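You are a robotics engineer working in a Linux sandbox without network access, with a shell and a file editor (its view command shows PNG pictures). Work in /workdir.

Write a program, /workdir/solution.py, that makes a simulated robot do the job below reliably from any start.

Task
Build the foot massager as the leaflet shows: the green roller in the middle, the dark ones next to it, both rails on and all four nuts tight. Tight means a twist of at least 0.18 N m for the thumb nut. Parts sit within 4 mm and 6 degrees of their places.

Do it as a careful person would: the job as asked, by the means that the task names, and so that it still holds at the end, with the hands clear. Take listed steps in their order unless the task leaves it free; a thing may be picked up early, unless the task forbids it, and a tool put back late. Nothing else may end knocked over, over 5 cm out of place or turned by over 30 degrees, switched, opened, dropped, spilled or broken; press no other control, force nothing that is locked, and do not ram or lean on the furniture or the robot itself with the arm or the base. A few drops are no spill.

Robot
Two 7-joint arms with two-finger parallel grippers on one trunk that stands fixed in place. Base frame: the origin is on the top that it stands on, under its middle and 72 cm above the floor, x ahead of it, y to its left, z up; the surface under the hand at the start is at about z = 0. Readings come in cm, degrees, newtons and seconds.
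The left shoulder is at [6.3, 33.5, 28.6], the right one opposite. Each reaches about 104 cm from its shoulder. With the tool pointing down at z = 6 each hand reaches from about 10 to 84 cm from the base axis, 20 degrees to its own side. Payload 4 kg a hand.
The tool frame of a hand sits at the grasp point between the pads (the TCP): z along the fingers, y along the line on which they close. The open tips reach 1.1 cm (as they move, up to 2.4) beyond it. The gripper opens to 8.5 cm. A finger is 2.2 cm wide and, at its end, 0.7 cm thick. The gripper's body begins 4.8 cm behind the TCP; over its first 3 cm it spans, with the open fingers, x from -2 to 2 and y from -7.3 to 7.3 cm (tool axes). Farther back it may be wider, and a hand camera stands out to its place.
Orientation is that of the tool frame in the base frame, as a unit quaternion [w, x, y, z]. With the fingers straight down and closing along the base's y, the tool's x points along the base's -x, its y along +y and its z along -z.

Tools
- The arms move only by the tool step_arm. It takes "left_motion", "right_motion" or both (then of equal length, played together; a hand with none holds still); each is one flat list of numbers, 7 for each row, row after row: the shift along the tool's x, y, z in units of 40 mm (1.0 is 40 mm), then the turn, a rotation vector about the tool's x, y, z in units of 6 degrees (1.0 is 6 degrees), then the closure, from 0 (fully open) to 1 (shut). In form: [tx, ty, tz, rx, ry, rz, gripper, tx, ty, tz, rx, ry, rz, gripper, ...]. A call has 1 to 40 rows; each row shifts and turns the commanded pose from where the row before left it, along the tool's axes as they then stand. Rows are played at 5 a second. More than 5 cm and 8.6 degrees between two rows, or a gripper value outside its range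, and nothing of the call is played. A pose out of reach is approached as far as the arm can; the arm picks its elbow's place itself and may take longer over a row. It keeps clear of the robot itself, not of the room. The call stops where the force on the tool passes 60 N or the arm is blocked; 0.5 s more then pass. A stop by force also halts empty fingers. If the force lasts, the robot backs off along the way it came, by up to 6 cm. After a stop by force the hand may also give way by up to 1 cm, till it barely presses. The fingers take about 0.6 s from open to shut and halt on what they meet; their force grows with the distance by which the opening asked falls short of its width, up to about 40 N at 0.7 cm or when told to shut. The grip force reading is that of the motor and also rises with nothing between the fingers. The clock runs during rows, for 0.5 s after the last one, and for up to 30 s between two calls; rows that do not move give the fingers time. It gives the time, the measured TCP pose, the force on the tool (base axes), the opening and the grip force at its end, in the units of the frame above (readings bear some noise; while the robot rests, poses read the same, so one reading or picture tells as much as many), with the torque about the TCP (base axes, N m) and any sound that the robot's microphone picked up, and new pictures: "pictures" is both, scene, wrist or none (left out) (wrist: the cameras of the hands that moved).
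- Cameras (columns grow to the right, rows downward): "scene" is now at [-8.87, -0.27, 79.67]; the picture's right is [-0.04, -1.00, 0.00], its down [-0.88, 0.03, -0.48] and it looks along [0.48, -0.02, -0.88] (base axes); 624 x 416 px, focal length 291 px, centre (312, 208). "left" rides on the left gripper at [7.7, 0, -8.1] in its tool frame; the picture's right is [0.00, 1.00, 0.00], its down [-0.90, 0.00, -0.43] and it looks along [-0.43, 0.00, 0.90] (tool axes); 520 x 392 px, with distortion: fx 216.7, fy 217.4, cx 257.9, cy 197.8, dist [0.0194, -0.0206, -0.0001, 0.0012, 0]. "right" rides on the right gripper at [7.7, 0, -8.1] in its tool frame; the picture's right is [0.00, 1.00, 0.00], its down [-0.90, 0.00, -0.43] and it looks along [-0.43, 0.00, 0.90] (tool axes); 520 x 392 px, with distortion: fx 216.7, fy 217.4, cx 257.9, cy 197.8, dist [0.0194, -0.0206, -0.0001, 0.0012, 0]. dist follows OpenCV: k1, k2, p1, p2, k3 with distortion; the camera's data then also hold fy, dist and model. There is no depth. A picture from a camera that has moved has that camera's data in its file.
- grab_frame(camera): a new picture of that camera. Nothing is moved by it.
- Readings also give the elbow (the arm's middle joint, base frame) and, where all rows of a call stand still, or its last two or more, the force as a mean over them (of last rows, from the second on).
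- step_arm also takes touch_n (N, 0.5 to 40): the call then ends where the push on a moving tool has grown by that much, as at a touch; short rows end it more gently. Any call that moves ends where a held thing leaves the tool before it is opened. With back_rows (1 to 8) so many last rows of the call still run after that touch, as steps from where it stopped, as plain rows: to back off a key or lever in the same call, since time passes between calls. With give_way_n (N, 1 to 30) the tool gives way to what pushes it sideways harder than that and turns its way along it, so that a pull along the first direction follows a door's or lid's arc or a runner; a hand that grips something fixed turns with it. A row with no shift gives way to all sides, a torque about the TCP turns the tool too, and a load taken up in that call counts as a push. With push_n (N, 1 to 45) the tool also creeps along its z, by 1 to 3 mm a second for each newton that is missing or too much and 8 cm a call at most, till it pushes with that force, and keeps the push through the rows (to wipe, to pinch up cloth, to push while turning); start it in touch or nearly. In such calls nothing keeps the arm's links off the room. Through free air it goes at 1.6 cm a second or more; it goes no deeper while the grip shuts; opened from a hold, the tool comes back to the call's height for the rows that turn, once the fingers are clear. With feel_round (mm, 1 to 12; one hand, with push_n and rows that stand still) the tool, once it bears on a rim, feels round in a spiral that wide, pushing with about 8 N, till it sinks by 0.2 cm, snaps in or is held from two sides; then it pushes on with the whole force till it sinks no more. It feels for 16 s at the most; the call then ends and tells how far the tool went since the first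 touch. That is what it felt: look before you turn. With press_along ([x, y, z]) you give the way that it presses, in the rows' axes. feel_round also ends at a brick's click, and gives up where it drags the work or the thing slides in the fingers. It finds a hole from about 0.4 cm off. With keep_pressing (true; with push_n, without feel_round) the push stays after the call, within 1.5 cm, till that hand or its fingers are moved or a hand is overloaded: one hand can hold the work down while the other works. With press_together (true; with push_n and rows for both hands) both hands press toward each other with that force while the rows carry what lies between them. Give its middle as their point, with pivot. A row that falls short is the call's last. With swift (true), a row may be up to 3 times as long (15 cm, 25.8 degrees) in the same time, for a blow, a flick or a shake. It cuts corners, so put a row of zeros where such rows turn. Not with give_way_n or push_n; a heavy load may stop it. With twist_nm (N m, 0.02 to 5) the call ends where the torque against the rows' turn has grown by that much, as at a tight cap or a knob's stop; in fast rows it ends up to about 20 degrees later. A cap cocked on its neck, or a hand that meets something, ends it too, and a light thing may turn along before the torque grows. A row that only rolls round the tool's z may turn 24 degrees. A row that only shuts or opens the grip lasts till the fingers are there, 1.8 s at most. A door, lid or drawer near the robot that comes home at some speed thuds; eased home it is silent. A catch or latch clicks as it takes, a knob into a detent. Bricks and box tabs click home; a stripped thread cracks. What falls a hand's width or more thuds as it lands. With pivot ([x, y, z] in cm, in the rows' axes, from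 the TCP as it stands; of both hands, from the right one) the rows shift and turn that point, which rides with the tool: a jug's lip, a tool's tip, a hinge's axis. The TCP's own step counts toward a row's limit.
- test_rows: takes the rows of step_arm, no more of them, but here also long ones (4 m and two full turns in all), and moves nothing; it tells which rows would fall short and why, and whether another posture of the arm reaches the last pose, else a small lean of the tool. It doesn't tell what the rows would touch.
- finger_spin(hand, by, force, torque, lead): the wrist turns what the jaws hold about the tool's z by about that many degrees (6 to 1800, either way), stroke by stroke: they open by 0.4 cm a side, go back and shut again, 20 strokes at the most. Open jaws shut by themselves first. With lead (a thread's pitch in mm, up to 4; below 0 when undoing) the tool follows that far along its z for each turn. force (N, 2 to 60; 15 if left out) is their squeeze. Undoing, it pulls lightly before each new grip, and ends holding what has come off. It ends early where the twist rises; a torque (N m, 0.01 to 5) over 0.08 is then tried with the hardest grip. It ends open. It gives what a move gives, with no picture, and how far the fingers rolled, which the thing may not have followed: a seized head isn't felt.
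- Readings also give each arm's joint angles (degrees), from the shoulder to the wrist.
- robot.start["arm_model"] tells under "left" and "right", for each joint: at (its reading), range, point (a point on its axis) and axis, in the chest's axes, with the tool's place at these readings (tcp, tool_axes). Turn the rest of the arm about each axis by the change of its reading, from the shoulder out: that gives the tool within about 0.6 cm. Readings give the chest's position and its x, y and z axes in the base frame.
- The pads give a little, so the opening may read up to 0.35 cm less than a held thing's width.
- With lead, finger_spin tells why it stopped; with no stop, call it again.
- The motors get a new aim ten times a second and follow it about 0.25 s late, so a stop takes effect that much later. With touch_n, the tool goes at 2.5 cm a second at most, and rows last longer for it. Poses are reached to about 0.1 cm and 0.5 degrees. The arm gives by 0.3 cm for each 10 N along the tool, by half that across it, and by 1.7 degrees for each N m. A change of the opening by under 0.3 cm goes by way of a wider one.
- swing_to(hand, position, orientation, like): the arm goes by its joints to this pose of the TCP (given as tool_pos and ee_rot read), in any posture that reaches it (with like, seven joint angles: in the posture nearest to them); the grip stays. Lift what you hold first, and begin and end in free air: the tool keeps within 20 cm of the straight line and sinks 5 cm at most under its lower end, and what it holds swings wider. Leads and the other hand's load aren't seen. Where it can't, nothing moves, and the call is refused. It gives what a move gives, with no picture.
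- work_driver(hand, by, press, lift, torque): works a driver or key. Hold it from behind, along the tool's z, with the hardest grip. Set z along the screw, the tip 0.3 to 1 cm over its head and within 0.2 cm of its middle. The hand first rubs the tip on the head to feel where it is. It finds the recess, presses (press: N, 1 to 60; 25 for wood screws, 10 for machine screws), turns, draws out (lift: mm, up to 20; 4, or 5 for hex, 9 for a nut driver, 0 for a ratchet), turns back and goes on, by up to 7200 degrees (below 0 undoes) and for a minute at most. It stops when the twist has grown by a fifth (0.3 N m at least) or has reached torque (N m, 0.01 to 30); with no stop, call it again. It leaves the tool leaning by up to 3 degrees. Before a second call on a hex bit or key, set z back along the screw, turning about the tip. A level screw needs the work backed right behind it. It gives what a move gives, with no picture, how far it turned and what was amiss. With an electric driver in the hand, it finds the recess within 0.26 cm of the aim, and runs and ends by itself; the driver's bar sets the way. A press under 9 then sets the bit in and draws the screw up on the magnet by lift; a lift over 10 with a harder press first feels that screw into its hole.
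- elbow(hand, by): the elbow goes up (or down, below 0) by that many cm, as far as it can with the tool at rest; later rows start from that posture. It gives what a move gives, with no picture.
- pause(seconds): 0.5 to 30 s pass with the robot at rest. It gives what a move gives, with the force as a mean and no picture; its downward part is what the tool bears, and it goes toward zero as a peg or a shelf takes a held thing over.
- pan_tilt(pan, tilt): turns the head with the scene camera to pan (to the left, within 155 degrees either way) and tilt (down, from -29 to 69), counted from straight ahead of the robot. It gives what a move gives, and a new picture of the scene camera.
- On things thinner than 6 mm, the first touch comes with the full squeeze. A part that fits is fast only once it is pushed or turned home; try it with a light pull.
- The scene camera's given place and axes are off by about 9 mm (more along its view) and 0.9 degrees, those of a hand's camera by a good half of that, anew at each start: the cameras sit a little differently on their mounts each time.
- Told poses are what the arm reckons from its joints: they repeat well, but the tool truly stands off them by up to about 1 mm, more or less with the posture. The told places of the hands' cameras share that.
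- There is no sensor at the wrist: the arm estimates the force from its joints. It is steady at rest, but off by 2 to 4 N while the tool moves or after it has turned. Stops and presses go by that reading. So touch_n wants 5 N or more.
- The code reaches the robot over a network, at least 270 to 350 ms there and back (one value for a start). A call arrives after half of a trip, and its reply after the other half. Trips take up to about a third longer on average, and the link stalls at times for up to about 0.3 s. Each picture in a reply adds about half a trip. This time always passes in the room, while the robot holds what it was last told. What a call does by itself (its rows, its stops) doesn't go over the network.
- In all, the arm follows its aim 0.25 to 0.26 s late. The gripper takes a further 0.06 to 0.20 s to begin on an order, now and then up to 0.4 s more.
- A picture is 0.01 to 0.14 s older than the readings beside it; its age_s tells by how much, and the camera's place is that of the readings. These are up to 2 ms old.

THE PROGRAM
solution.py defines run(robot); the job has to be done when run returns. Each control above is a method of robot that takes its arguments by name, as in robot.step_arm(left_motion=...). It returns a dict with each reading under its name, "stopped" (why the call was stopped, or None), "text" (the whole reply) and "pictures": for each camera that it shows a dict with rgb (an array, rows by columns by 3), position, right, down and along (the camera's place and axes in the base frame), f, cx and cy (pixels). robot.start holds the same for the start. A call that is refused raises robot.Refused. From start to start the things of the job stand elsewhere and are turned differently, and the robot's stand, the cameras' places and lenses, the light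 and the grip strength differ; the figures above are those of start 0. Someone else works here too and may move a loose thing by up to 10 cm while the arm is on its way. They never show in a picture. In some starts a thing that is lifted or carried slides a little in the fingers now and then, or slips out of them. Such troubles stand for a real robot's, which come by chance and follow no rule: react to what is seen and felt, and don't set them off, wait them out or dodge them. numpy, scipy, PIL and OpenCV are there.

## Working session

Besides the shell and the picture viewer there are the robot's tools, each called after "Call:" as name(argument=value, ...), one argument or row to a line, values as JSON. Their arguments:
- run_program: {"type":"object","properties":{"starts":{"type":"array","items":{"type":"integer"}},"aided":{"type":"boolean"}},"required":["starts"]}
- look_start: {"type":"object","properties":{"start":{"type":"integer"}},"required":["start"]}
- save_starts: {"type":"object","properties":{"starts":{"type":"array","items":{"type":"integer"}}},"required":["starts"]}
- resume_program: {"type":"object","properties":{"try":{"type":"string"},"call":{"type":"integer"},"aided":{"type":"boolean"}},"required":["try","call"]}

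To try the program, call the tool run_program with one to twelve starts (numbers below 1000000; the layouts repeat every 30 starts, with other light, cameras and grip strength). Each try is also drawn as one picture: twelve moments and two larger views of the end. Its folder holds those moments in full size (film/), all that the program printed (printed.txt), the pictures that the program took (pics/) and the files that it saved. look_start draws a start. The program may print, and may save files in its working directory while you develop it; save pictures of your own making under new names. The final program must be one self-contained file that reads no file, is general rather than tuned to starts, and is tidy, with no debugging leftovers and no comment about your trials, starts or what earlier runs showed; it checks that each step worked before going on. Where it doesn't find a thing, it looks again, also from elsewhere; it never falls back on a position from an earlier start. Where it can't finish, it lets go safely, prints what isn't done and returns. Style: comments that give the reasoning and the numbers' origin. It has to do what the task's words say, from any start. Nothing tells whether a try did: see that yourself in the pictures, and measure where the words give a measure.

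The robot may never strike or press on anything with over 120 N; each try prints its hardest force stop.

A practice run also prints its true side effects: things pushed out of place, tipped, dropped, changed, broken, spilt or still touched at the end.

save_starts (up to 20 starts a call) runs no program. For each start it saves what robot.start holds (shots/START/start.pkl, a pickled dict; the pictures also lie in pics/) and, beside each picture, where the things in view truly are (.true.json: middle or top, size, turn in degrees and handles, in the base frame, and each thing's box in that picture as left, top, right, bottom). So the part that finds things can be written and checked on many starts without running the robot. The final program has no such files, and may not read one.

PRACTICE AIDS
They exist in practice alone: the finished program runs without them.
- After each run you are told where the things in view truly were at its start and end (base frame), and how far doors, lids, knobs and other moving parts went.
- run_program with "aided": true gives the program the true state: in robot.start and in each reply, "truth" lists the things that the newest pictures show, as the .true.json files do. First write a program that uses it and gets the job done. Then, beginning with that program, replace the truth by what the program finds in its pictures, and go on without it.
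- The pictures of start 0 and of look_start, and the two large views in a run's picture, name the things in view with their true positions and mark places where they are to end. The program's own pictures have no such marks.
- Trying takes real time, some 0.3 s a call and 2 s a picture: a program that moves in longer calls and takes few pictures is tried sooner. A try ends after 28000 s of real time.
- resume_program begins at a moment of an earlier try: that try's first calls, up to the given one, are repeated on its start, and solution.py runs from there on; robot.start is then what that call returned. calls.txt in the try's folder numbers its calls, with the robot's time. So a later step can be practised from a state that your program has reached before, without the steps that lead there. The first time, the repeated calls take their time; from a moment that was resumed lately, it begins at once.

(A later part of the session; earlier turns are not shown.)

View /workdir/v/a.png

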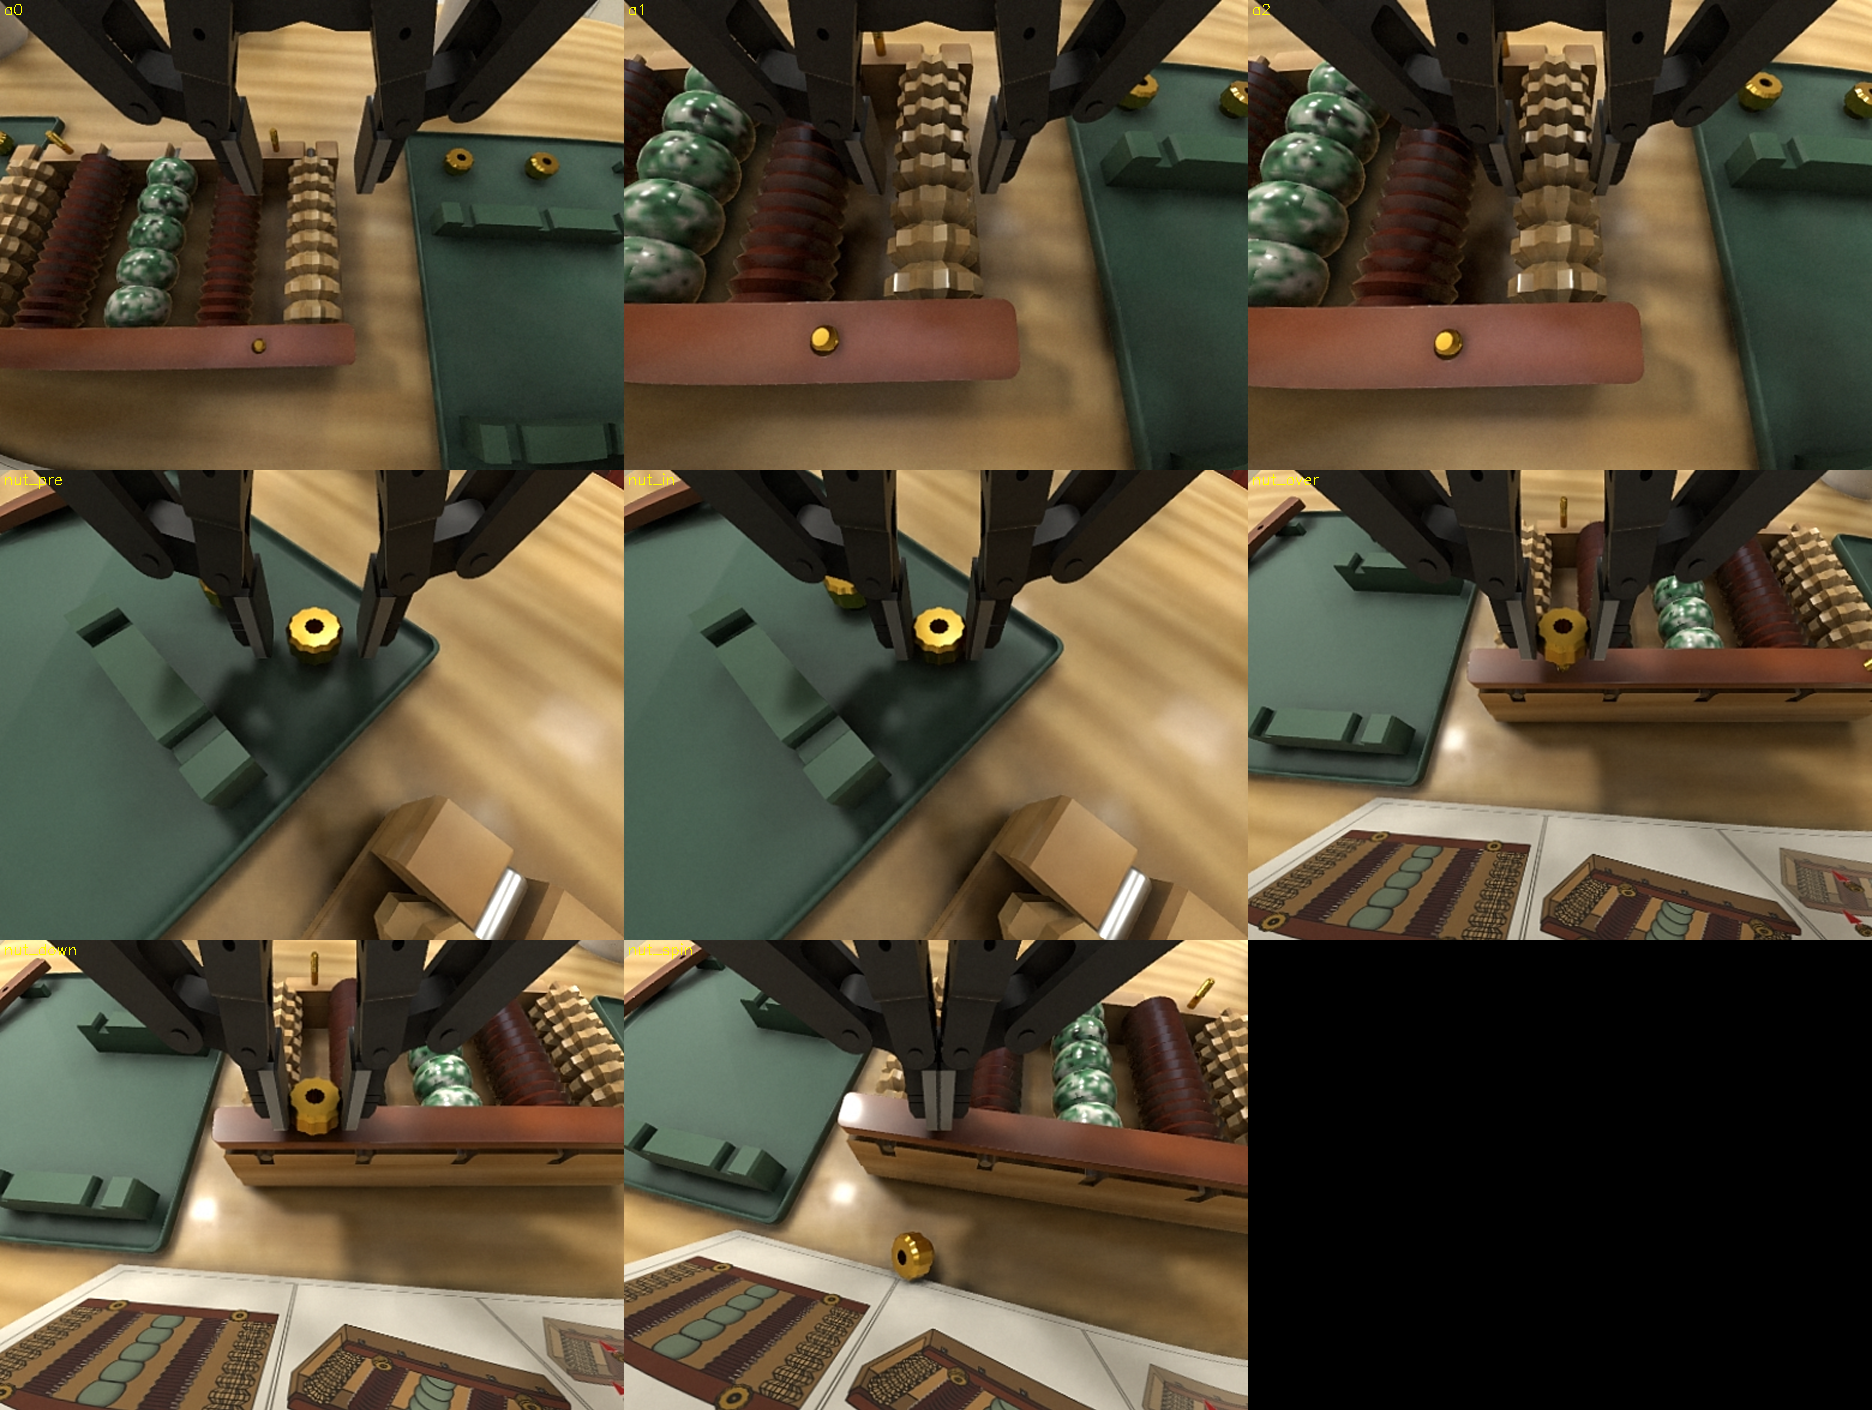

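```bash
cd /workdir; ls; ls dev runs; cat dev/base0.py; cat solution.py | tail -n +1 | wc -l; cat layouts.txt | head -50
```

```text
dev
layouts.txt
pics
runs
shots
solution.py
start0
v
dev:
base0.py
cal0.npy
cal0.py
mont.py
v0.py

runs:
002_start1
004_start0
005_start0
006_start0
007_start0
import numpy as np, cv2, pickle, os
from scipy.spatial.transform import Rotation as Rot

def q2R(q): return Rot.from_quat([q[1],q[2],q[3],q[0]]).as_matrix()
def R2q(R):
    x,y,z,w=Rot.from_matrix(R).as_quat(); return [w,x,y,z]
DOWN=np.diag([-1.,1,-1])
def rz(a): return Rot.from_euler('z',a,degrees=True).as_matrix()
def ry(a): return Rot.from_euler('y',a,degrees=True).as_matrix()
def rx(a): return Rot.from_euler('x',a,degrees=True).as_matrix()
def down(yaw=0,pitch=0): return rz(yaw)@ry(pitch)@DOWN

class Bot:
    def __init__(s,robot):
        s.r=robot; s.last=robot.start; s.g={'left':0.,'right':0.}; s.n=0
    def pose(s,h): return np.array(s.last[h+'_tool_pos']),q2R(s.last[h+'_ee_rot'])
    def rows(s,h,p1,R1,g=None,step=4.0,rstep=8.0,start=None):
        p0,R0=start or s.pose(h)
        p1=np.array(p1,float)
        rv=Rot.from_matrix(R0.T@R1).as_rotvec()
        n=max(1,int(np.ceil(max(np.linalg.norm(p1-p0)/step,np.degrees(np.linalg.norm(rv))/rstep))))
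        if g is not None: s.g[h]=g
        out=[];R=R0
        for i in range(n):
            out.append(list(R.T@(p1-p0)/n/4)+list(np.degrees(rv)/n/6)+[s.g[h]])
            R=R@Rot.from_rotvec(rv/n).as_matrix()
        return out
    def play(s,h,rows,**kw):
        for i in range(0,len(rows),40):
            s.last=s.r.step_arm(**{h+'_motion':[float(v) for r in rows[i:i+40] for v in r]},**kw)
        return s.last
    def go(s,h,p,R=None,g=None,step=4.0,rstep=8.0,**kw):
        if R is None: R=s.pose(h)[1]
        r=s.play(h,s.rows(h,p,R,g,step,rstep),**kw)
        q,Q=s.pose(h)
        print(h,'go',np.round(p,2),'err',np.round(q-p,2),np.round(np.degrees(Rot.from_matrix(Q@R.T).as_rotvec()),2),'F',r[h+'_contact_force'],'w',r[h+'_gripper_width'],r[h+'_finger_force'],'t',r['clock'],r['stopped'],r[h+'_joint angles'])
        return r
    def look(s,h,name=None):
        r=s.r.grab_frame(camera=h)
        pic=r['pictures'][h]
        s.n+=1
        name=name or f'{s.n:03d}'
        pickle.dump({'pic':pic,'truth':r.get('truth'),'pose':(s.last[h+'_tool_pos'],s.last[h+'_ee_rot']) if h!='scene' else None},open(name+'.pkl','wb'))
        return pic

def tip(w): return 1.1-4.4+np.sqrt(5.749**2-(3.7-(8.51-w)/2)**2)
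def cl(w): return 1-w/8.51
def show(b,h,tag=''):
    r=b.last
    print(tag,h,r[h+'_tool_pos'],r[h+'_ee_rot'],'F',r[h+'_contact_force'],r[h+'_ft_torque'],'w',r[h+'_gripper_width'],r[h+'_finger_force'],'t',r['clock'],r['stopped'],{k:v for k,v in r.items() if k not in b.r.start and 'allow' not in k})
def grip(b,h,w):
    b.g[h]=cl(w); b.play(h,[[0,0,0,0,0,0,b.g[h]]]); show(b,h,'grip')
def truth(b,pic_h,names):
    r=b.r.grab_frame(camera=pic_h)
    print('   TRUTH',[(t['name'],t['centre'],t['yaw'],t['tilt']) for t in r['truth'] if any(n in t['name'] for n in names)])
89
== 0 [46.34, 42.27, 30.06] [45.37, -7.61, 27.97] [-2.2, 61.3] [-0.02, -0.01, 28.57] 290.8 216.7
    massager frame [36.3, 3.3, 3.5] [27.0, 16.6, 6.9] -86.0 0 [0.0, 6.9]
    ribbed roller  [40.0, 39.4, 2.9] [3.4, 16.2, 3.4] -90.0 0 [1.2, 4.6]
    toothed roller [40.0, 33.2, 2.9] [3.4, 16.2, 3.4] -90.0 0 [1.2, 4.6]
    ribbed roller  [40.0, 27.0, 2.9] [3.4, 16.2, 3.4] -90.0 0 [1.2, 4.6]
    cover rail     [36.0, 46.5, 2.2] [27.0, 2.0, 0.9] 0.0 0 [1.7, 2.6]
    toothed roller [40.0, -17.0, 2.9] [3.4, 16.2, 3.4] -90.0 0 [1.2, 4.6]
    jade roller    [40.0, -23.2, 2.9] [3.4, 16.2, 3.4] -90.0 0 [1.2, 4.6]
    cover rail     [34.5, -40.5, 1.5] [27.0, 2.0, 0.9] -22.0 5 [0.0, 3.0]
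    thumb nut      [26.0, 28.0, 1.4] [2.6, 2.6, 1.8] -90.0 0 [0.5, 2.3]
    thumb nut      [26.0, 36.0, 1.4] [2.6, 2.6, 1.8] -90.0 0 [0.5, 2.3]
    thumb nut      [26.0, -18.0, 1.4] [2.6, 2.6, 1.8] -90.0 0 [0.5, 2.3]
    thumb nut      [26.8, -23.6, 1.4] [2.6, 2.6, 1.8] -131.0 0 [0.5, 2.3]
    foot massager  [60.9, 5.0, 13.3] [42.0, 19.3, 26.5] -90.0 0 [0.0, 26.5]
== 1 [53.0, 32.59, 28.52] [36.21, -10.16, 35.54] [0.1, 58.2] [-0.02, -0.0, 28.58] 267.1 216.7
    massager frame [28.1, -0.1, 3.5] [27.0, 16.6, 6.9] -88.0 0 [0.0, 6.9]
    ribbed roller  [35.0, 34.4, 2.9] [3.4, 16.2, 3.4] -90.0 0 [1.2, 4.6]
    toothed roller [35.0, 28.2, 2.9] [3.4, 16.2, 3.4] -90.0 0 [1.2, 4.6]
    ribbed roller  [35.0, 22.0, 2.9] [3.4, 16.2, 3.4] -90.0 0 [1.2, 4.6]
    cover rail     [31.0, 41.5, 2.2] [27.0, 2.0, 0.9] 0.0 0 [1.7, 2.6]
    toothed roller [35.0, -22.0, 2.9] [3.4, 16.2, 3.4] -90.0 0 [1.2, 4.6]
    jade roller    [35.0, -28.2, 2.9] [3.4, 16.2, 3.4] -90.0 0 [1.2, 4.6]
    cover rail     [37.6, -44.0, 1.5] [27.0, 2.0, 0.9] -113.0 3 [0.5, 2.6]
    thumb nut      [21.0, 23.0, 1.4] [2.6, 2.6, 1.8] -90.0 0 [0.5, 2.3]
    thumb nut      [21.0, 31.0, 1.4] [2.6, 2.6, 1.8] -90.0 0 [0.5, 2.3]
    thumb nut      [19.6, -16.8, 1.1] [2.6, 2.6, 1.8] 124.0 52 [-0.8, 3.0]
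    thumb nut      [19.9, -36.0, 1.4] [2.6, 2.6, 1.8] -16.0 0 [0.5, 2.3]
== 2 [44.22, 12.6, 24.94] [44.86, -30.66, 29.52] [-8.7, 59.2] [0.0, -0.01, 28.56] 247.7 216.7
    massager frame [28.5, -10.0, 3.5] [27.0, 16.6, 6.9] -90.0 0 [0.0, 6.9]
    ribbed roller  [35.0, 24.4, 2.9] [3.4, 16.2, 3.4] -90.0 0 [1.2, 4.6]
    toothed roller [35.0, 18.2, 2.9] [3.4, 16.2, 3.4] -90.0 0 [1.2, 4.6]
    ribbed roller  [35.0, 12.0, 2.9] [3.4, 16.2, 3.4] -90.0 0 [1.2, 4.6]
    cover rail     [31.0, 31.5, 2.2] [27.0, 2.0, 0.9] 0.0 0 [1.7, 2.6]
    toothed roller [35.0, -32.0, 2.9] [3.4, 16.2, 3.4] -90.0 0 [1.2, 4.6]
    jade roller    [43.9, -42.4, 2.7] [3.4, 16.2, 3.4] -45.0 8 [0.2, 5.2]
    cover rail     [31.0, -51.5, 2.2] [27.0, 2.0, 0.9] 0.0 0 [1.7, 2.6]
    thumb nut      [21.0, 13.0, 1.4] [2.6, 2.6, 1.8] -90.0 0 [0.5, 2.3]
    thumb nut      [21.0, 21.0, 1.4] [2.6, 2.6, 1.8] -90.0 0 [0.5, 2.3]
    thumb nut      [24.8, -26.8, 0.9] [2.6, 2.6, 1.8] -72.0 0 [0.0, 1.8]
    thumb nut      [24.3, -44.3, 1.4] [2.6, 2.6, 1.8] -176.0 0 [0.5, 2.3]
== 3 [46.13, 28.95, 29.0] [44.42, -11.81, 30.78] [0.1, 61.8] [0.0, 0.01, 28.59] 249.3 216.7
    massager frame [27.1, -0.6, 3.5] [27.0, 16.6, 6.9] -82.0 0 [0.0, 6.9]
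    ribbed roller  [35.0, 34.4, 2.9] [3.4, 16.2, 3.4] -90.0 0 [1.2, 4.6]
    toothed roller [35.0, 28.2, 2.9] [3.4, 16.2, 3.4] -90.0 0 [1.2, 4.6]
    ribbed roller  [35.0, 22.0, 2.9] [3.4, 16.2, 3.4] -90.0 0 [1.2, 4.6]
    cover rail     [24.5, 43.3, 1.8] [27.0, 2.0, 0.9] 173.0 24 [0.5, 3.2]
    toothed roller [35.0, -22.0, 2.9] [3.4, 16.2, 3.4] -90.0 0 [1.2, 4.6]
    jade roller    [35.0, -28.2, 2.9] [3.4, 16.2, 3.4] -90.0 0 [1.2, 4.6]
    cover rail     [29.4, -48.6, 1.1] [27.0, 2.0, 0.9] 161.0 7 [0.0, 2.1]
    thumb nut      [21.0, 23.0, 1.4] [2.6, 2.6, 1.8] -90.0 0 [0.5, 2.3]
```

```bash
cd /workdir; cat dev/v0.py; cat dev/cal0.py; cat dev/mont.py; cat runs/006_start0/calls.txt | head -100
```

```text
import numpy as np, cv2, pickle, glob
from scipy.spatial.transform import Rotation as Rot
np.set_printoptions(precision=3,suppress=True,linewidth=200)
def rz(a): return Rot.from_euler('z',a,degrees=True).as_matrix()
class V:
    def __init__(s,f):
        d=pickle.load(open(f,'rb')); p=d['pic']; s.name=f; s.d=d
        s.rgb=p['rgb']; s.img=p['rgb'].astype(np.float32)
        s.p0=np.array(p['position']); s.R0=Rot.from_matrix(np.array([p['right'],p['down'],p['along']]).T).as_matrix()
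        s.f=np.array([p['f'],p.get('fy',p['f'])]); s.c=np.array([p['cx'],p['cy']]); s.k=np.array(p.get('dist',np.zeros(5)))
        s.set(np.zeros(6))
    def set(s,m):
        s.p=s.p0+s.R0@m[:3]; s.R=s.R0@Rot.from_rotvec(np.radians(m[3:])).as_matrix()
    def proj(s,P):
        C=(P-s.p)@s.R; z=np.maximum(C[...,2],1e-3); x=C[...,0]/z;y=C[...,1]/z; r2=np.minimum(x*x+y*y,3.0)
        k1,k2,p1,p2,k3=s.k; g=1+k1*r2+k2*r2*r2+k3*r2**3
        return np.stack([x*g+2*p1*x*y+p2*(r2+2*x*x), y*g+p1*(r2+2*y*y)+2*p2*x*y],-1)*s.f+s.c
    def rect(s,O,A,B,ra,rb,res):
        a=np.arange(*ra,res);b=np.arange(*rb,res)
        P=O+a[None,:,None]*A+b[:,None,None]*B
        uv=s.proj(P).astype(np.float32)
        return cv2.remap(s.rgb,uv[...,0],uv[...,1],cv2.INTER_CUBIC)
def grid(im,ra,rb,res):
    im=im[:,:,::-1].copy()
    for a in range(int(np.ceil(ra[0])),int(ra[1])+1):
        x=int(round((a-ra[0])/res)); cv2.line(im,(x,0),(x,8),(255,0,0),1); cv2.putText(im,str(a),(x-5,20),0,0.35,(255,0,0),1)
    for b in range(int(np.ceil(rb[0])),int(rb[1])+1):
        y=int(round((b-rb[0])/res)); cv2.line(im,(0,y),(8,y),(255,0,0),1); cv2.putText(im,str(b),(10,y+3),0,0.35,(255,0,0),1)
    return im
from scipy.optimize import least_squares
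from scipy import ndimage as ndi
def sample(img,uv):
    return cv2.remap(img,uv[...,0].astype(np.float32),uv[...,1].astype(np.float32),cv2.INTER_CUBIC,borderMode=cv2.BORDER_REPLICATE)
def edges(v,P,T,reach,feat=None):
    uv=v.proj(P); t=v.proj(P+0.05*T)-uv; t/=np.linalg.norm(t,axis=1,keepdims=True)+1e-9; n=t[:,::-1]*[1,-1]
    s=np.arange(-reach-1,reach+1.01,0.25)
    img=v.feat if feat is None else feat
    prof=sum(sample(img,uv[:,None]+s[None,:,None]*n[:,None]+k*t[:,None]) for k in (-1,0,1))/3
    if prof.ndim==2: prof=prof[...,None]
    g=np.linalg.norm(ndi.gaussian_filter1d(prof,2,axis=1,order=1),axis=2)*4
    w=np.exp(-0.5*(s/reach*1.2)**2)
    pk=(g[:,1:-1]>=g[:,:-2])&(g[:,1:-1]>=g[:,2:])
    sc=np.where(pk,(g*w)[:,1:-1],0); sc[:,:3]=0; sc[:,-3:]=0
    i=sc.argmax(1)+1; r=np.arange(len(P))
    a,b,c=g[r,i-1],g[r,i],g[r,i+1]
    d=s[i]+0.25*0.5*(a-c)/np.minimum(a-2*b+c,-1e-9)
    ok=(sc.max(1)>0)&(np.linalg.norm((uv-v.c)/v.f,axis=1)<1.3)&(uv.min(1)>4)&(uv[:,0]<515)&(uv[:,1]<387)&(((P-v.p)@v.R[:,2])>2)
    return uv+d[:,None]*n,n,np.where(ok,b,0)
def seg(a,b,step):
    a,b=np.array(a,float),np.array(b,float); L=np.linalg.norm(b-a); n=max(1,int(round(L/step)))
    return a+(b-a)*((np.arange(n)+.5)/n)[:,None],np.tile((b-a)/L,(n,1))
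def segn(a,b,n):
    a,b=np.array(a,float),np.array(b,float); L=np.linalg.norm(b-a)
    return a+(b-a)*((np.arange(n)+.5)/n)[:,None],np.tile((b-a)/L,(n,1))
def draw(v,P,sc=3,col=(0,255,0),im=None):
    if im is None: im=cv2.resize(v.rgb[:,:,::-1],None,fx=sc,fy=sc,interpolation=cv2.INTER_CUBIC)
    for u in v.proj(P):
        u=(u+.5)*sc-.5
        if abs(u).max()<5000: cv2.circle(im,(int(round(u[0])),int(round(u[1]))),1,col,-1)
    return im
import sys; sys.path.insert(0,'dev')
from v0 import *
R='runs/005_start0/'
views=[V(f) for f in sorted(glob.glob(R+'f[01]*.pkl'))]+[V(f) for f in sorted(glob.glob(R+'l[01]*.pkl'))]
for v in views:
    L=np.log(v.img+8); v.feat=np.dstack([L.mean(2),1.5*(L[...,0]-L[...,2])]); v.h=int('/l' in v.name)
    dark=cv2.dilate((cv2.morphologyEx((v.img.max(2)<62).astype(np.uint8),cv2.MORPH_OPEN,np.ones((9,9))))*(np.arange(392)[:,None]>235).astype(np.uint8),np.ones((31,31))); v.dark=dark
names='x y z yaw H Wo Wi pitch a L sx sy sr st'.split()
x=np.r_[36.3,3.3,0,-86,4.75,8.3,6.5,5.6,.6,13.5,8.4,7.4,.3,6.9,np.zeros(12),np.zeros(6*len(views))]
def model(x,cam):
    X,Y,Z,yaw,H,Wo,Wi,pi,a,L,sx,sy,sr,st=x[:14]
    F=rz(yaw);O=np.array([X,Y,Z]); c=(cam-O)@F
    S=[]
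    cuts=[-L]+[k*pi+s*a for k in range(-2,3) for s in (-1,1)]+[L]
    for s in (-1,1):
        for i in range(6):
            u0,u1=cuts[2*i],cuts[2*i+1]
            for w in (Wo,Wi): S.append(segn([u0+.2,s*w,H],[u1-.2,s*w,H],3 if i in(0,5) else 8))
        for u in cuts: S.append(segn([u,s*(Wi+.2),H],[u,s*(Wo-.2),H],4))
        for t in (-1,1):
            b=np.array([t*sx,s*sy,0]); d=(c-b)*[1,1,0]; d/=np.linalg.norm(d); e=np.array([-d[1],d[0],0])
            for k in (-1,1): S.append(segn(b+k*sr*e+[0,0,H+.1],b+k*sr*e+[0,0,6.6],6))
    P=np.vstack([s[0] for s in S]);T=np.vstack([s[1] for s in S])
    return P@F.T+O,T@F.T
def setv(x,i):
    v=views[i]; v.set(x[14+6*v.h:20+6*v.h]+x[26+6*i:32+6*i])
def run(x,reach,free,fs):
    obs=[]
    for i,v in enumerate(views):
        setv(x,i); P,T=model(x,v.p); q,n,w=edges(v,P,T,reach)
        qi=np.clip(q.astype(int),0,[519,391]); w[v.dark[qi[:,1],qi[:,0]]>0]=0
        obs.append((q,n,np.clip((w-0.01)/0.05,0,1)))
    def res(x,idx=None):
        out=[]
        for i,v in enumerate(views):
            if idx is not None and i!=idx: continue
            setv(x,i); q,n,w=obs[i]; out.append(((v.proj(model(x,v.p)[0])-q)*n).sum(1)*w)
        return np.concatenate(out)
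    for it in range(4):
        r=res(x); N=len(r)//len(views); J=np.zeros((len(r),len(x)))
        for j in free:
            y=x.copy(); y[j]+=1e-4
            if j<26: J[:,j]=(res(y)-r)/1e-4
            else:
                i=(j-26)//6; J[i*N:(i+1)*N,j]=(res(y,i)-r[i*N:(i+1)*N])/1e-4
        w=1/(1+(r/fs)**2)
        pr=np.zeros(len(x)); pr[26:]=np.tile([1/.1]*3+[1/.2]*3,len(views))**2
        A=(J.T*w)@J+np.diag(pr+1e-6); g=(J.T*w)@r+pr*x
        x=x.copy(); x[free]-=np.linalg.solve(A[np.ix_(free,free)],g[free])
    r=res(x); W=np.concatenate([o[2] for o in obs])
    print(reach,'med',np.median(abs(r[W>.5])),dict(zip(names,np.round(x[:14],3).tolist())),x[14:20],x[20:26])
    return x
base=[0,1,3]+list(range(14,26))
for reach in (10,8,6,5,4): x=run(x,reach,base,reach/4)
for reach in (4,3,3): x=run(x,reach,base+list(range(4,13)),reach/5)
for reach in (3,2,2,2): x=run(x,reach,base+list(range(4,13))+list(range(26,len(x))),reach/5)
for i,v in enumerate(views): print(v.name,x[26+6*i:32+6*i])
np.save('dev/cal0.npy',x)
ims=[]
for i in (0,7,14,16):
    setv(x,i); ims.append(draw(views[i],model(x,views[i].p)[0],2)[::-1,::-1])
cv2.imwrite('v/a.png',np.vstack([np.hstack(ims[:2]),np.hstack(ims[2:])]))
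import sys,pickle,cv2,numpy as np,glob
# usage: mont.py out cols scale rot files...
out,cols,sc,rot=sys.argv[1],int(sys.argv[2]),float(sys.argv[3]),int(sys.argv[4])
ims=[]
for f in sys.argv[5:]:
    if f.endswith('.pkl'):
        d=pickle.load(open(f,'rb')); im=(d['pic'] if 'pic' in d else d)['rgb'][:,:,::-1].copy()
    else: im=cv2.imread(f)
    if rot: im=im[::-1,::-1].copy()
    im=cv2.resize(im,None,fx=sc,fy=sc,interpolation=cv2.INTER_CUBIC if sc>1 else cv2.INTER_AREA)
    cv2.putText(im,f.split('/')[-1][:-4],(3,14),0,0.5,(0,255,255),1)
    ims.append(im)
H=max(i.shape[0] for i in ims);W=max(i.shape[1] for i in ims)
ims=[cv2.copyMakeBorder(i,0,H-i.shape[0],0,W-i.shape[1],0) for i in ims]
while len(ims)%cols: ims.append(np.zeros_like(ims[0]))
cv2.imwrite(out,np.vstack([np.hstack(ims[i:i+cols]) for i in range(0,len(ims),cols)]))
1 3.1 s step_arm
2 6.4 s step_arm
3 9.7 s step_arm
4 11.3 s step_arm
5 11.7 s grab_frame
6 13.9 s step_arm
7 15.7 s step_arm
8 18.0 s step_arm
9 19.2 s step_arm
10 19.5 s grab_frame
11 20.8 s step_arm
12 21.8 s step_arm
13 22.9 s step_arm
14 23.9 s step_arm
15 25.0 s step_arm
16 27.6 s step_arm
17 28.9 s step_arm
18 30.1 s step_arm
19 30.5 s grab_frame
20 33.1 s step_arm
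21 36.4 s step_arm
22 38.0 s step_arm
23 39.8 s step_arm
24 41.6 s step_arm
25 44.9 s step_arm
26 46.9 s step_arm
27 47.2 s grab_frame
28 50.1 s step_arm
29 51.4 s step_arm
30 52.6 s step_arm
31 55.7 s step_arm
32 57.5 s step_arm
33 58.9 s step_arm
34 60.8 s step_arm
35 64.0 s step_arm
36 65.8 s step_arm
37 66.1 s grab_frame
38 69.1 s step_arm
39 70.4 s step_arm
40 71.8 s step_arm
41 74.0 s step_arm
42 75.7 s step_arm
43 77.7 s step_arm
44 79.6 s step_arm
45 82.2 s step_arm
46 83.2 s step_arm
47 83.6 s grab_frame
48 86.5 s step_arm
49 87.9 s step_arm
50 89.3 s step_arm
51 91.4 s step_arm
52 93.3 s step_arm
53 95.0 s step_arm
54 95.3 s grab_frame
55 97.0 s step_arm
56 98.8 s step_arm
57 100.3 s step_arm
58 101.4 s step_arm
59 101.8 s grab_frame
60 104.6 s step_arm
61 106.1 s step_arm
62 107.3 s step_arm
63 107.7 s grab_frame
64 109.9 s step_arm
65 112.3 s step_arm
66 113.9 s step_arm
67 114.3 s grab_frame
68 115.7 s step_arm
69 116.0 s grab_frame
70 118.2 s step_arm
71 121.7 s step_arm
72 123.0 s step_arm
73 123.3 s grab_frame
74 124.5 s step_arm
75 126.8 s step_arm
76 127.1 s grab_frame
77 129.1 s step_arm
78 131.1 s step_arm
79 131.4 s grab_frame
80 134.6 s step_arm
81 137.7 s step_arm
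82 138.1 s grab_frame
83 139.7 s step_arm
84 140.1 s grab_frame
85 141.7 s step_arm
86 144.1 s step_arm
87 145.3 s step_arm
88 145.6 s grab_frame
89 146.8 s step_arm
90 149.1 s step_arm
91 149.4 s grab_frame
92 152.0 s finger_spin
93 152.3 s grab_frame
94 152.8 s grab_frame
```

```bash
cd /workdir; cat runs/006_start0/solution.py | sed -n 48,200p; cat runs/006_start0/printed.txt | cut -c1-330 | tail -50; sed -n 48,200p solution.py
```

```text
def show(b,h,tag=''):
    r=b.last
    print(tag,h,r[h+'_tool_pos'],r[h+'_ee_rot'],'F',r[h+'_contact_force'],r[h+'_ft_torque'],'w',r[h+'_gripper_width'],r[h+'_finger_force'],'t',r['clock'],r['stopped'],{k:v for k,v in r.items() if k not in b.r.start and 'allow' not in k})
def grip(b,h,w):
    b.g[h]=cl(w); b.play(h,[[0,0,0,0,0,0,b.g[h]]]); show(b,h,'grip')
def truth(b,pic_h,names):
    r=b.r.grab_frame(camera=pic_h)
    print('   TRUTH',[(t['name'],t['centre'],t['yaw'],t['tilt']) for t in r['truth'] if any(n in t['name'] for n in names)])

O=np.array([36.28,3.3,0]);F=rz(-86)
def run(robot):
    b=Bot(robot)
    b.go('right',[36,-25,22],down(-90)); b.go('left',[36,33,22],down(-90))
    for h,p,k,name in (('right',[40,-23.2,2.9],0,'jade'),('left',[40,27,2.9],1,'rib1'),('left',[40,39.4,2.9],-1,'rib2'),('left',[40,33.2,2.9],-2,'to1'),('right',[40,-17,2.9],2,'to2')):
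        dz=tip(3.4)-0.9
        b.go(h,[p[0],p[1],12],down(-180),g=cl(4.8))
        b.go(h,[p[0],p[1],p[2]+dz],down(-180),step=2)
        if k in(0,2): b.look(h,name+'_pre')
        grip(b,h,0)
        b.go(h,[p[0],p[1],13],down(-180),step=2)
        q=O+F@[5.6*k,0,0]
        b.go(h,q+[0,0,13],down(-176))
        b.go(h,q+[0,0,4+dz+3.5],down(-176)); b.look(h,name+'_over')
        if k==0:
            for i in range(3): b.go(h,q+[0,0,4+dz+3.5],down(-176))
            for i in range(2): b.play(h,[[0,0,0,0,0,0,1]]); show(b,h)
        b.go(h,q+[0,0,4+dz-.3],down(-176),step=.5,touch_n=6); show(b,h)
        grip(b,h,4.6)
        b.go(h,q+[0,0,13],down(-176))
        if k in(0,2): b.look(h,name+'_after')
        if name in('jade','to1','to2'): b.go(h,[36,-25 if h=='right' else 33,15],down(-180))
    # left rail to the far wall
    h='left'
    dz=tip(2.0)
    b.go(h,[36+2.8,46.5,12],down(-180),g=cl(4))
    b.go(h,[36+2.8,46.5,1.7+dz-0.1],down(-180),step=2); b.look(h,'rail_pre')
    grip(b,h,0); b.look(h,'rail_in')
    b.go(h,[36+2.8,46.5,14],down(-180),step=2)
    q=O+F@[-2.8,7.4,0]
    b.go(h,q+[0,0,14],down(-86))
    b.go(h,q+[0,0,7.4+dz],down(-86)); b.look(h,'rail_over')
    b.go(h,q+[0,0,7.4+dz],down(-86))
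    b.go(h,q+[0,0,4.8+dz-.3],down(-86),step=.4,touch_n=6); show(b,h); b.look(h,'rail_down')
    grip(b,h,3.0)
    b.go(h,q+[0,0,14],down(-86)); b.look(h,'rail_after')
    # a nut
    dz=tip(2.55)
    b.go(h,[26,28,14],down(-135),g=cl(4))
    b.go(h,[26,28,0.5+0.6+dz],down(-135),step=2); b.look(h,'nut_pre')
    grip(b,h,0); b.look(h,'nut_in')
    b.go(h,[26,28,14],down(-135),step=2)
    q=O+F@[-8.4,7.4,0]
    b.go(h,q+[0,0,14],down(-86))
    b.go(h,q+[0,0,7.5+.6+dz],down(-86)); b.look(h,'nut_over')
    b.go(h,q+[0,0,7.5+.6+dz],down(-86))
    b.go(h,q+[0,0,5.7+.6+dz],down(-86),step=.3,touch_n=6); show(b,h); b.look(h,'nut_down')
    print(b.last['text'])
    b.last=robot.finger_spin(hand=h,by=720,lead=1.0); print(b.last['text']); b.look(h,'nut_spin')
    truth(b,h,['nut','rail','frame'])
left go [43.08 12.2   8.7 ] err [0.04 0.03 0.59] [ 0.08  0.08 -0.03] F [0.6, -0.3, 0.8] w 0.0 29.9 t 149.1 stopped in row 7 (left hand): the force on the tool changed by as much as was asked; the commanded pose now lies on the row's line, as far along as the tool got [13.6, 34.4, -22.3, 107.1, 18.6, 42.2, -140.5]
 left [43.12, 12.23, 9.29] [-0.001, 0.682, 0.731, 0.0] F [0.6, -0.3, 0.8] [-0.06, 0.09, 0.11] w 0.0 29.9 t 149.1 stopped in row 7 (left hand): the force on the tool changed by as much as was asked; the commanded pose now lies on the row's line, as far along as the tool got {'stopped in row 7 (left hand)': "the force on the tool 
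clock: 149.1
left_tool_pos: [43.12, 12.23, 9.29]
left_ee_rot: [-0.001, 0.682, 0.731, 0.0]
left_contact_force: [0.6, -0.3, 0.8]
left_ft_torque: [-0.06, 0.09, 0.11]
left_gripper_width: 0.0
left_finger_force: 29.9
left_joint angles: [13.6, 34.4, -22.3, 107.1, 18.6, 42.2, -140.5]
left_elbow: [28.99, 27.98, 63.4]
right_tool_pos: [36.06, -24.9, 15.02]
right_ee_rot: [0.002, 1.0, 0.004, -0.002]
right_contact_force: [1.2, -0.3, -0.4]
right_ft_torque: [0.34, 0.32, 0.03]
right_gripper_width: 4.6
right_finger_force: 0.1
right_joint angles: [22.1, 14.0, 8.5, 124.2, -2.9, 42.2, -11.2]
right_elbow: [15.7, -29.61, 69.41]
left joints allow a turn about the tool's z of: [360.0, -110.0]
chest position: [-0.02, -0.01, 28.57]
chest axes: [[1.0, 0.0, 0.0], [0.0, 1.0, 0.0], [0.0, 0.0, 1.0]]
head pan, tilt: [-2.2, 61.3]
stopped in row 7 (left hand): the force on the tool changed by as much as was asked; the commanded pose now lies on the row's line, as far along as the tool got
clock: 152.0
left_tool_pos: [43.14, 12.22, 9.29]
left_ee_rot: [-0.001, 0.682, 0.731, 0.0]
left_contact_force: [0.3, -0.8, 0.5]
left_mean force: [0.38, -0.48, 0.46]
left_ft_torque: [0.0, 0.06, 0.11]
left_gripper_width: 0.0
left_finger_force: 32.2
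left_joint angles: [13.7, 34.4, -22.3, 107.2, 18.7, 42.2, -140.5]
left_elbow: [28.99, 27.98, 63.4]
right_tool_pos: [36.06, -24.9, 15.03]
right_ee_rot: [0.002, 1.0, 0.004, -0.002]
right_contact_force: [-0.1, 0.0, -0.7]
right_mean force: [0.36, -0.14, -0.49]
right_ft_torque: [0.28, 0.12, 0.03]
right_gripper_width: 4.6
right_finger_force: 0.1
right_joint angles: [22.1, 14.0, 8.5, 124.2, -2.9, 42.2, -11.2]
right_elbow: [15.7, -29.61, 69.41]
chest position: [-0.02, -0.01, 28.57]
chest axes: [[1.0, 0.0, 0.0], [0.0, 1.0, 0.0], [0.0, 0.0, 1.0]]
head pan, tilt: [-2.2, 61.3]
fingers rolled: 0.0
strokes: 0
stopped: the jaws are shut, and hold nothing
   TRUTH [('massager frame', [36.3, 3.3, 3.5], -86.0, 0), ('cover rail', [43.7, 3.8, 6.0], 94.0, 10), ('cover rail', [34.5, -40.5, 1.5], -22.0, 5), ('thumb nut', [26.0, 28.0, 1.4], -90.0, 0), ('thumb nut', [26.0, 36.0, 1.4], -90.0, 0), ('thumb nut', [26.0, -18.0, 1.4], -90.0, 0), ('thumb nut', [26.8, -23.6, 1.4], -131.0, 0)]
def show(b,h,tag=''):
    r=b.last
    print(tag,h,r[h+'_tool_pos'],r[h+'_ee_rot'],'F',r[h+'_contact_force'],r[h+'_ft_torque'],'w',r[h+'_gripper_width'],r[h+'_finger_force'],'t',r['clock'],r['stopped'],{k:v for k,v in r.items() if k not in b.r.start and 'allow' not in k})
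def grip(b,h,w):
    b.g[h]=cl(w); b.play(h,[[0,0,0,0,0,0,b.g[h]]]); show(b,h,'grip')
def truth(b,pic_h,names):
    r=b.r.grab_frame(camera=pic_h)
    print('   TRUTH',[(t['name'],t['centre'],t['yaw'],t['tilt']) for t in r['truth'] if any(n in t['name'] for n in names)])

O=np.array([36.28,3.3,0]);F=rz(-86)
class Bot2(Bot):
    def __init__(s,robot):
        super().__init__(robot); s.cmd={h:Bot.pose(s,h) for h in ('left','right')}
    def go(s,h,p,R=None,g=None,step=4.0,rstep=8.0,**kw):
        r=s.play(h,s.rows(h,p,R,g,step,rstep,start=s.cmd[h]),**kw)
        q,Q=s.pose(h); s.cmd[h]=(np.array(p,float),R) if not r['stopped'] else (q,R)
        print(h,'go',np.round(p,2),'err',np.round(q-p,2),np.round(np.degrees(Rot.from_matrix(Q@R.T).as_rotvec()),2),'F',r[h+'_contact_force'],'w',r[h+'_gripper_width'],r[h+'_finger_force'],'t',r['clock'],bool(r['stopped']),r[h+'_joint angles'])
        return r
def run(robot):
    b=Bot2(robot)
    h='left'; b.g[h]=cl(4.6); b.g['right']=cl(4.6)
    dz=tip(3.4)-0.9
    q=O+F@[-11.2,0.1,0]
    b.go(h,q+[0,0,13],down(-176)); b.look(h,'a0')
    b.go(h,q+[0,0,4+dz],down(-176),step=2); b.look(h,'a1'); grip(b,h,0)
    q=O+F@[-11.2,-0.05,0]
    b.go(h,q+[0,0,4+dz],down(-176)); b.look(h,'a2'); grip(b,h,4.6)
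    b.go(h,q+[0,0,13],down(-176)); truth(b,h,['roller','rail','frame'])
    b.go(h,[36,38,18],down(-180))
    h='right'
    dz=tip(2.55)
    b.go(h,[26,-18,14],down(-135),g=cl(4))
    b.go(h,[26,-18,0.5+0.6+dz],down(-135),step=2); b.look(h,'nut_pre')
    grip(b,h,0); b.look(h,'nut_in')
    b.go(h,[26,-18,14],down(-135),step=2)
    q=O+F@[8.4,7.4,0]
    b.go(h,q+[0,0,14],down(-176))
    b.go(h,q+[0,0,7.5+.6+dz],down(-176)); b.look(h,'nut_over')
    b.go(h,q+[0,0,5.7+.6+dz],down(-176),step=.3,touch_n=6); show(b,h); b.look(h,'nut_down')
    truth(b,h,['nut','rail','frame'])
    b.last=robot.finger_spin(hand=h,by=720,lead=1.0); print(b.last['text']); b.look(h,'nut_spin')
    truth(b,h,['nut','rail','frame'])
```

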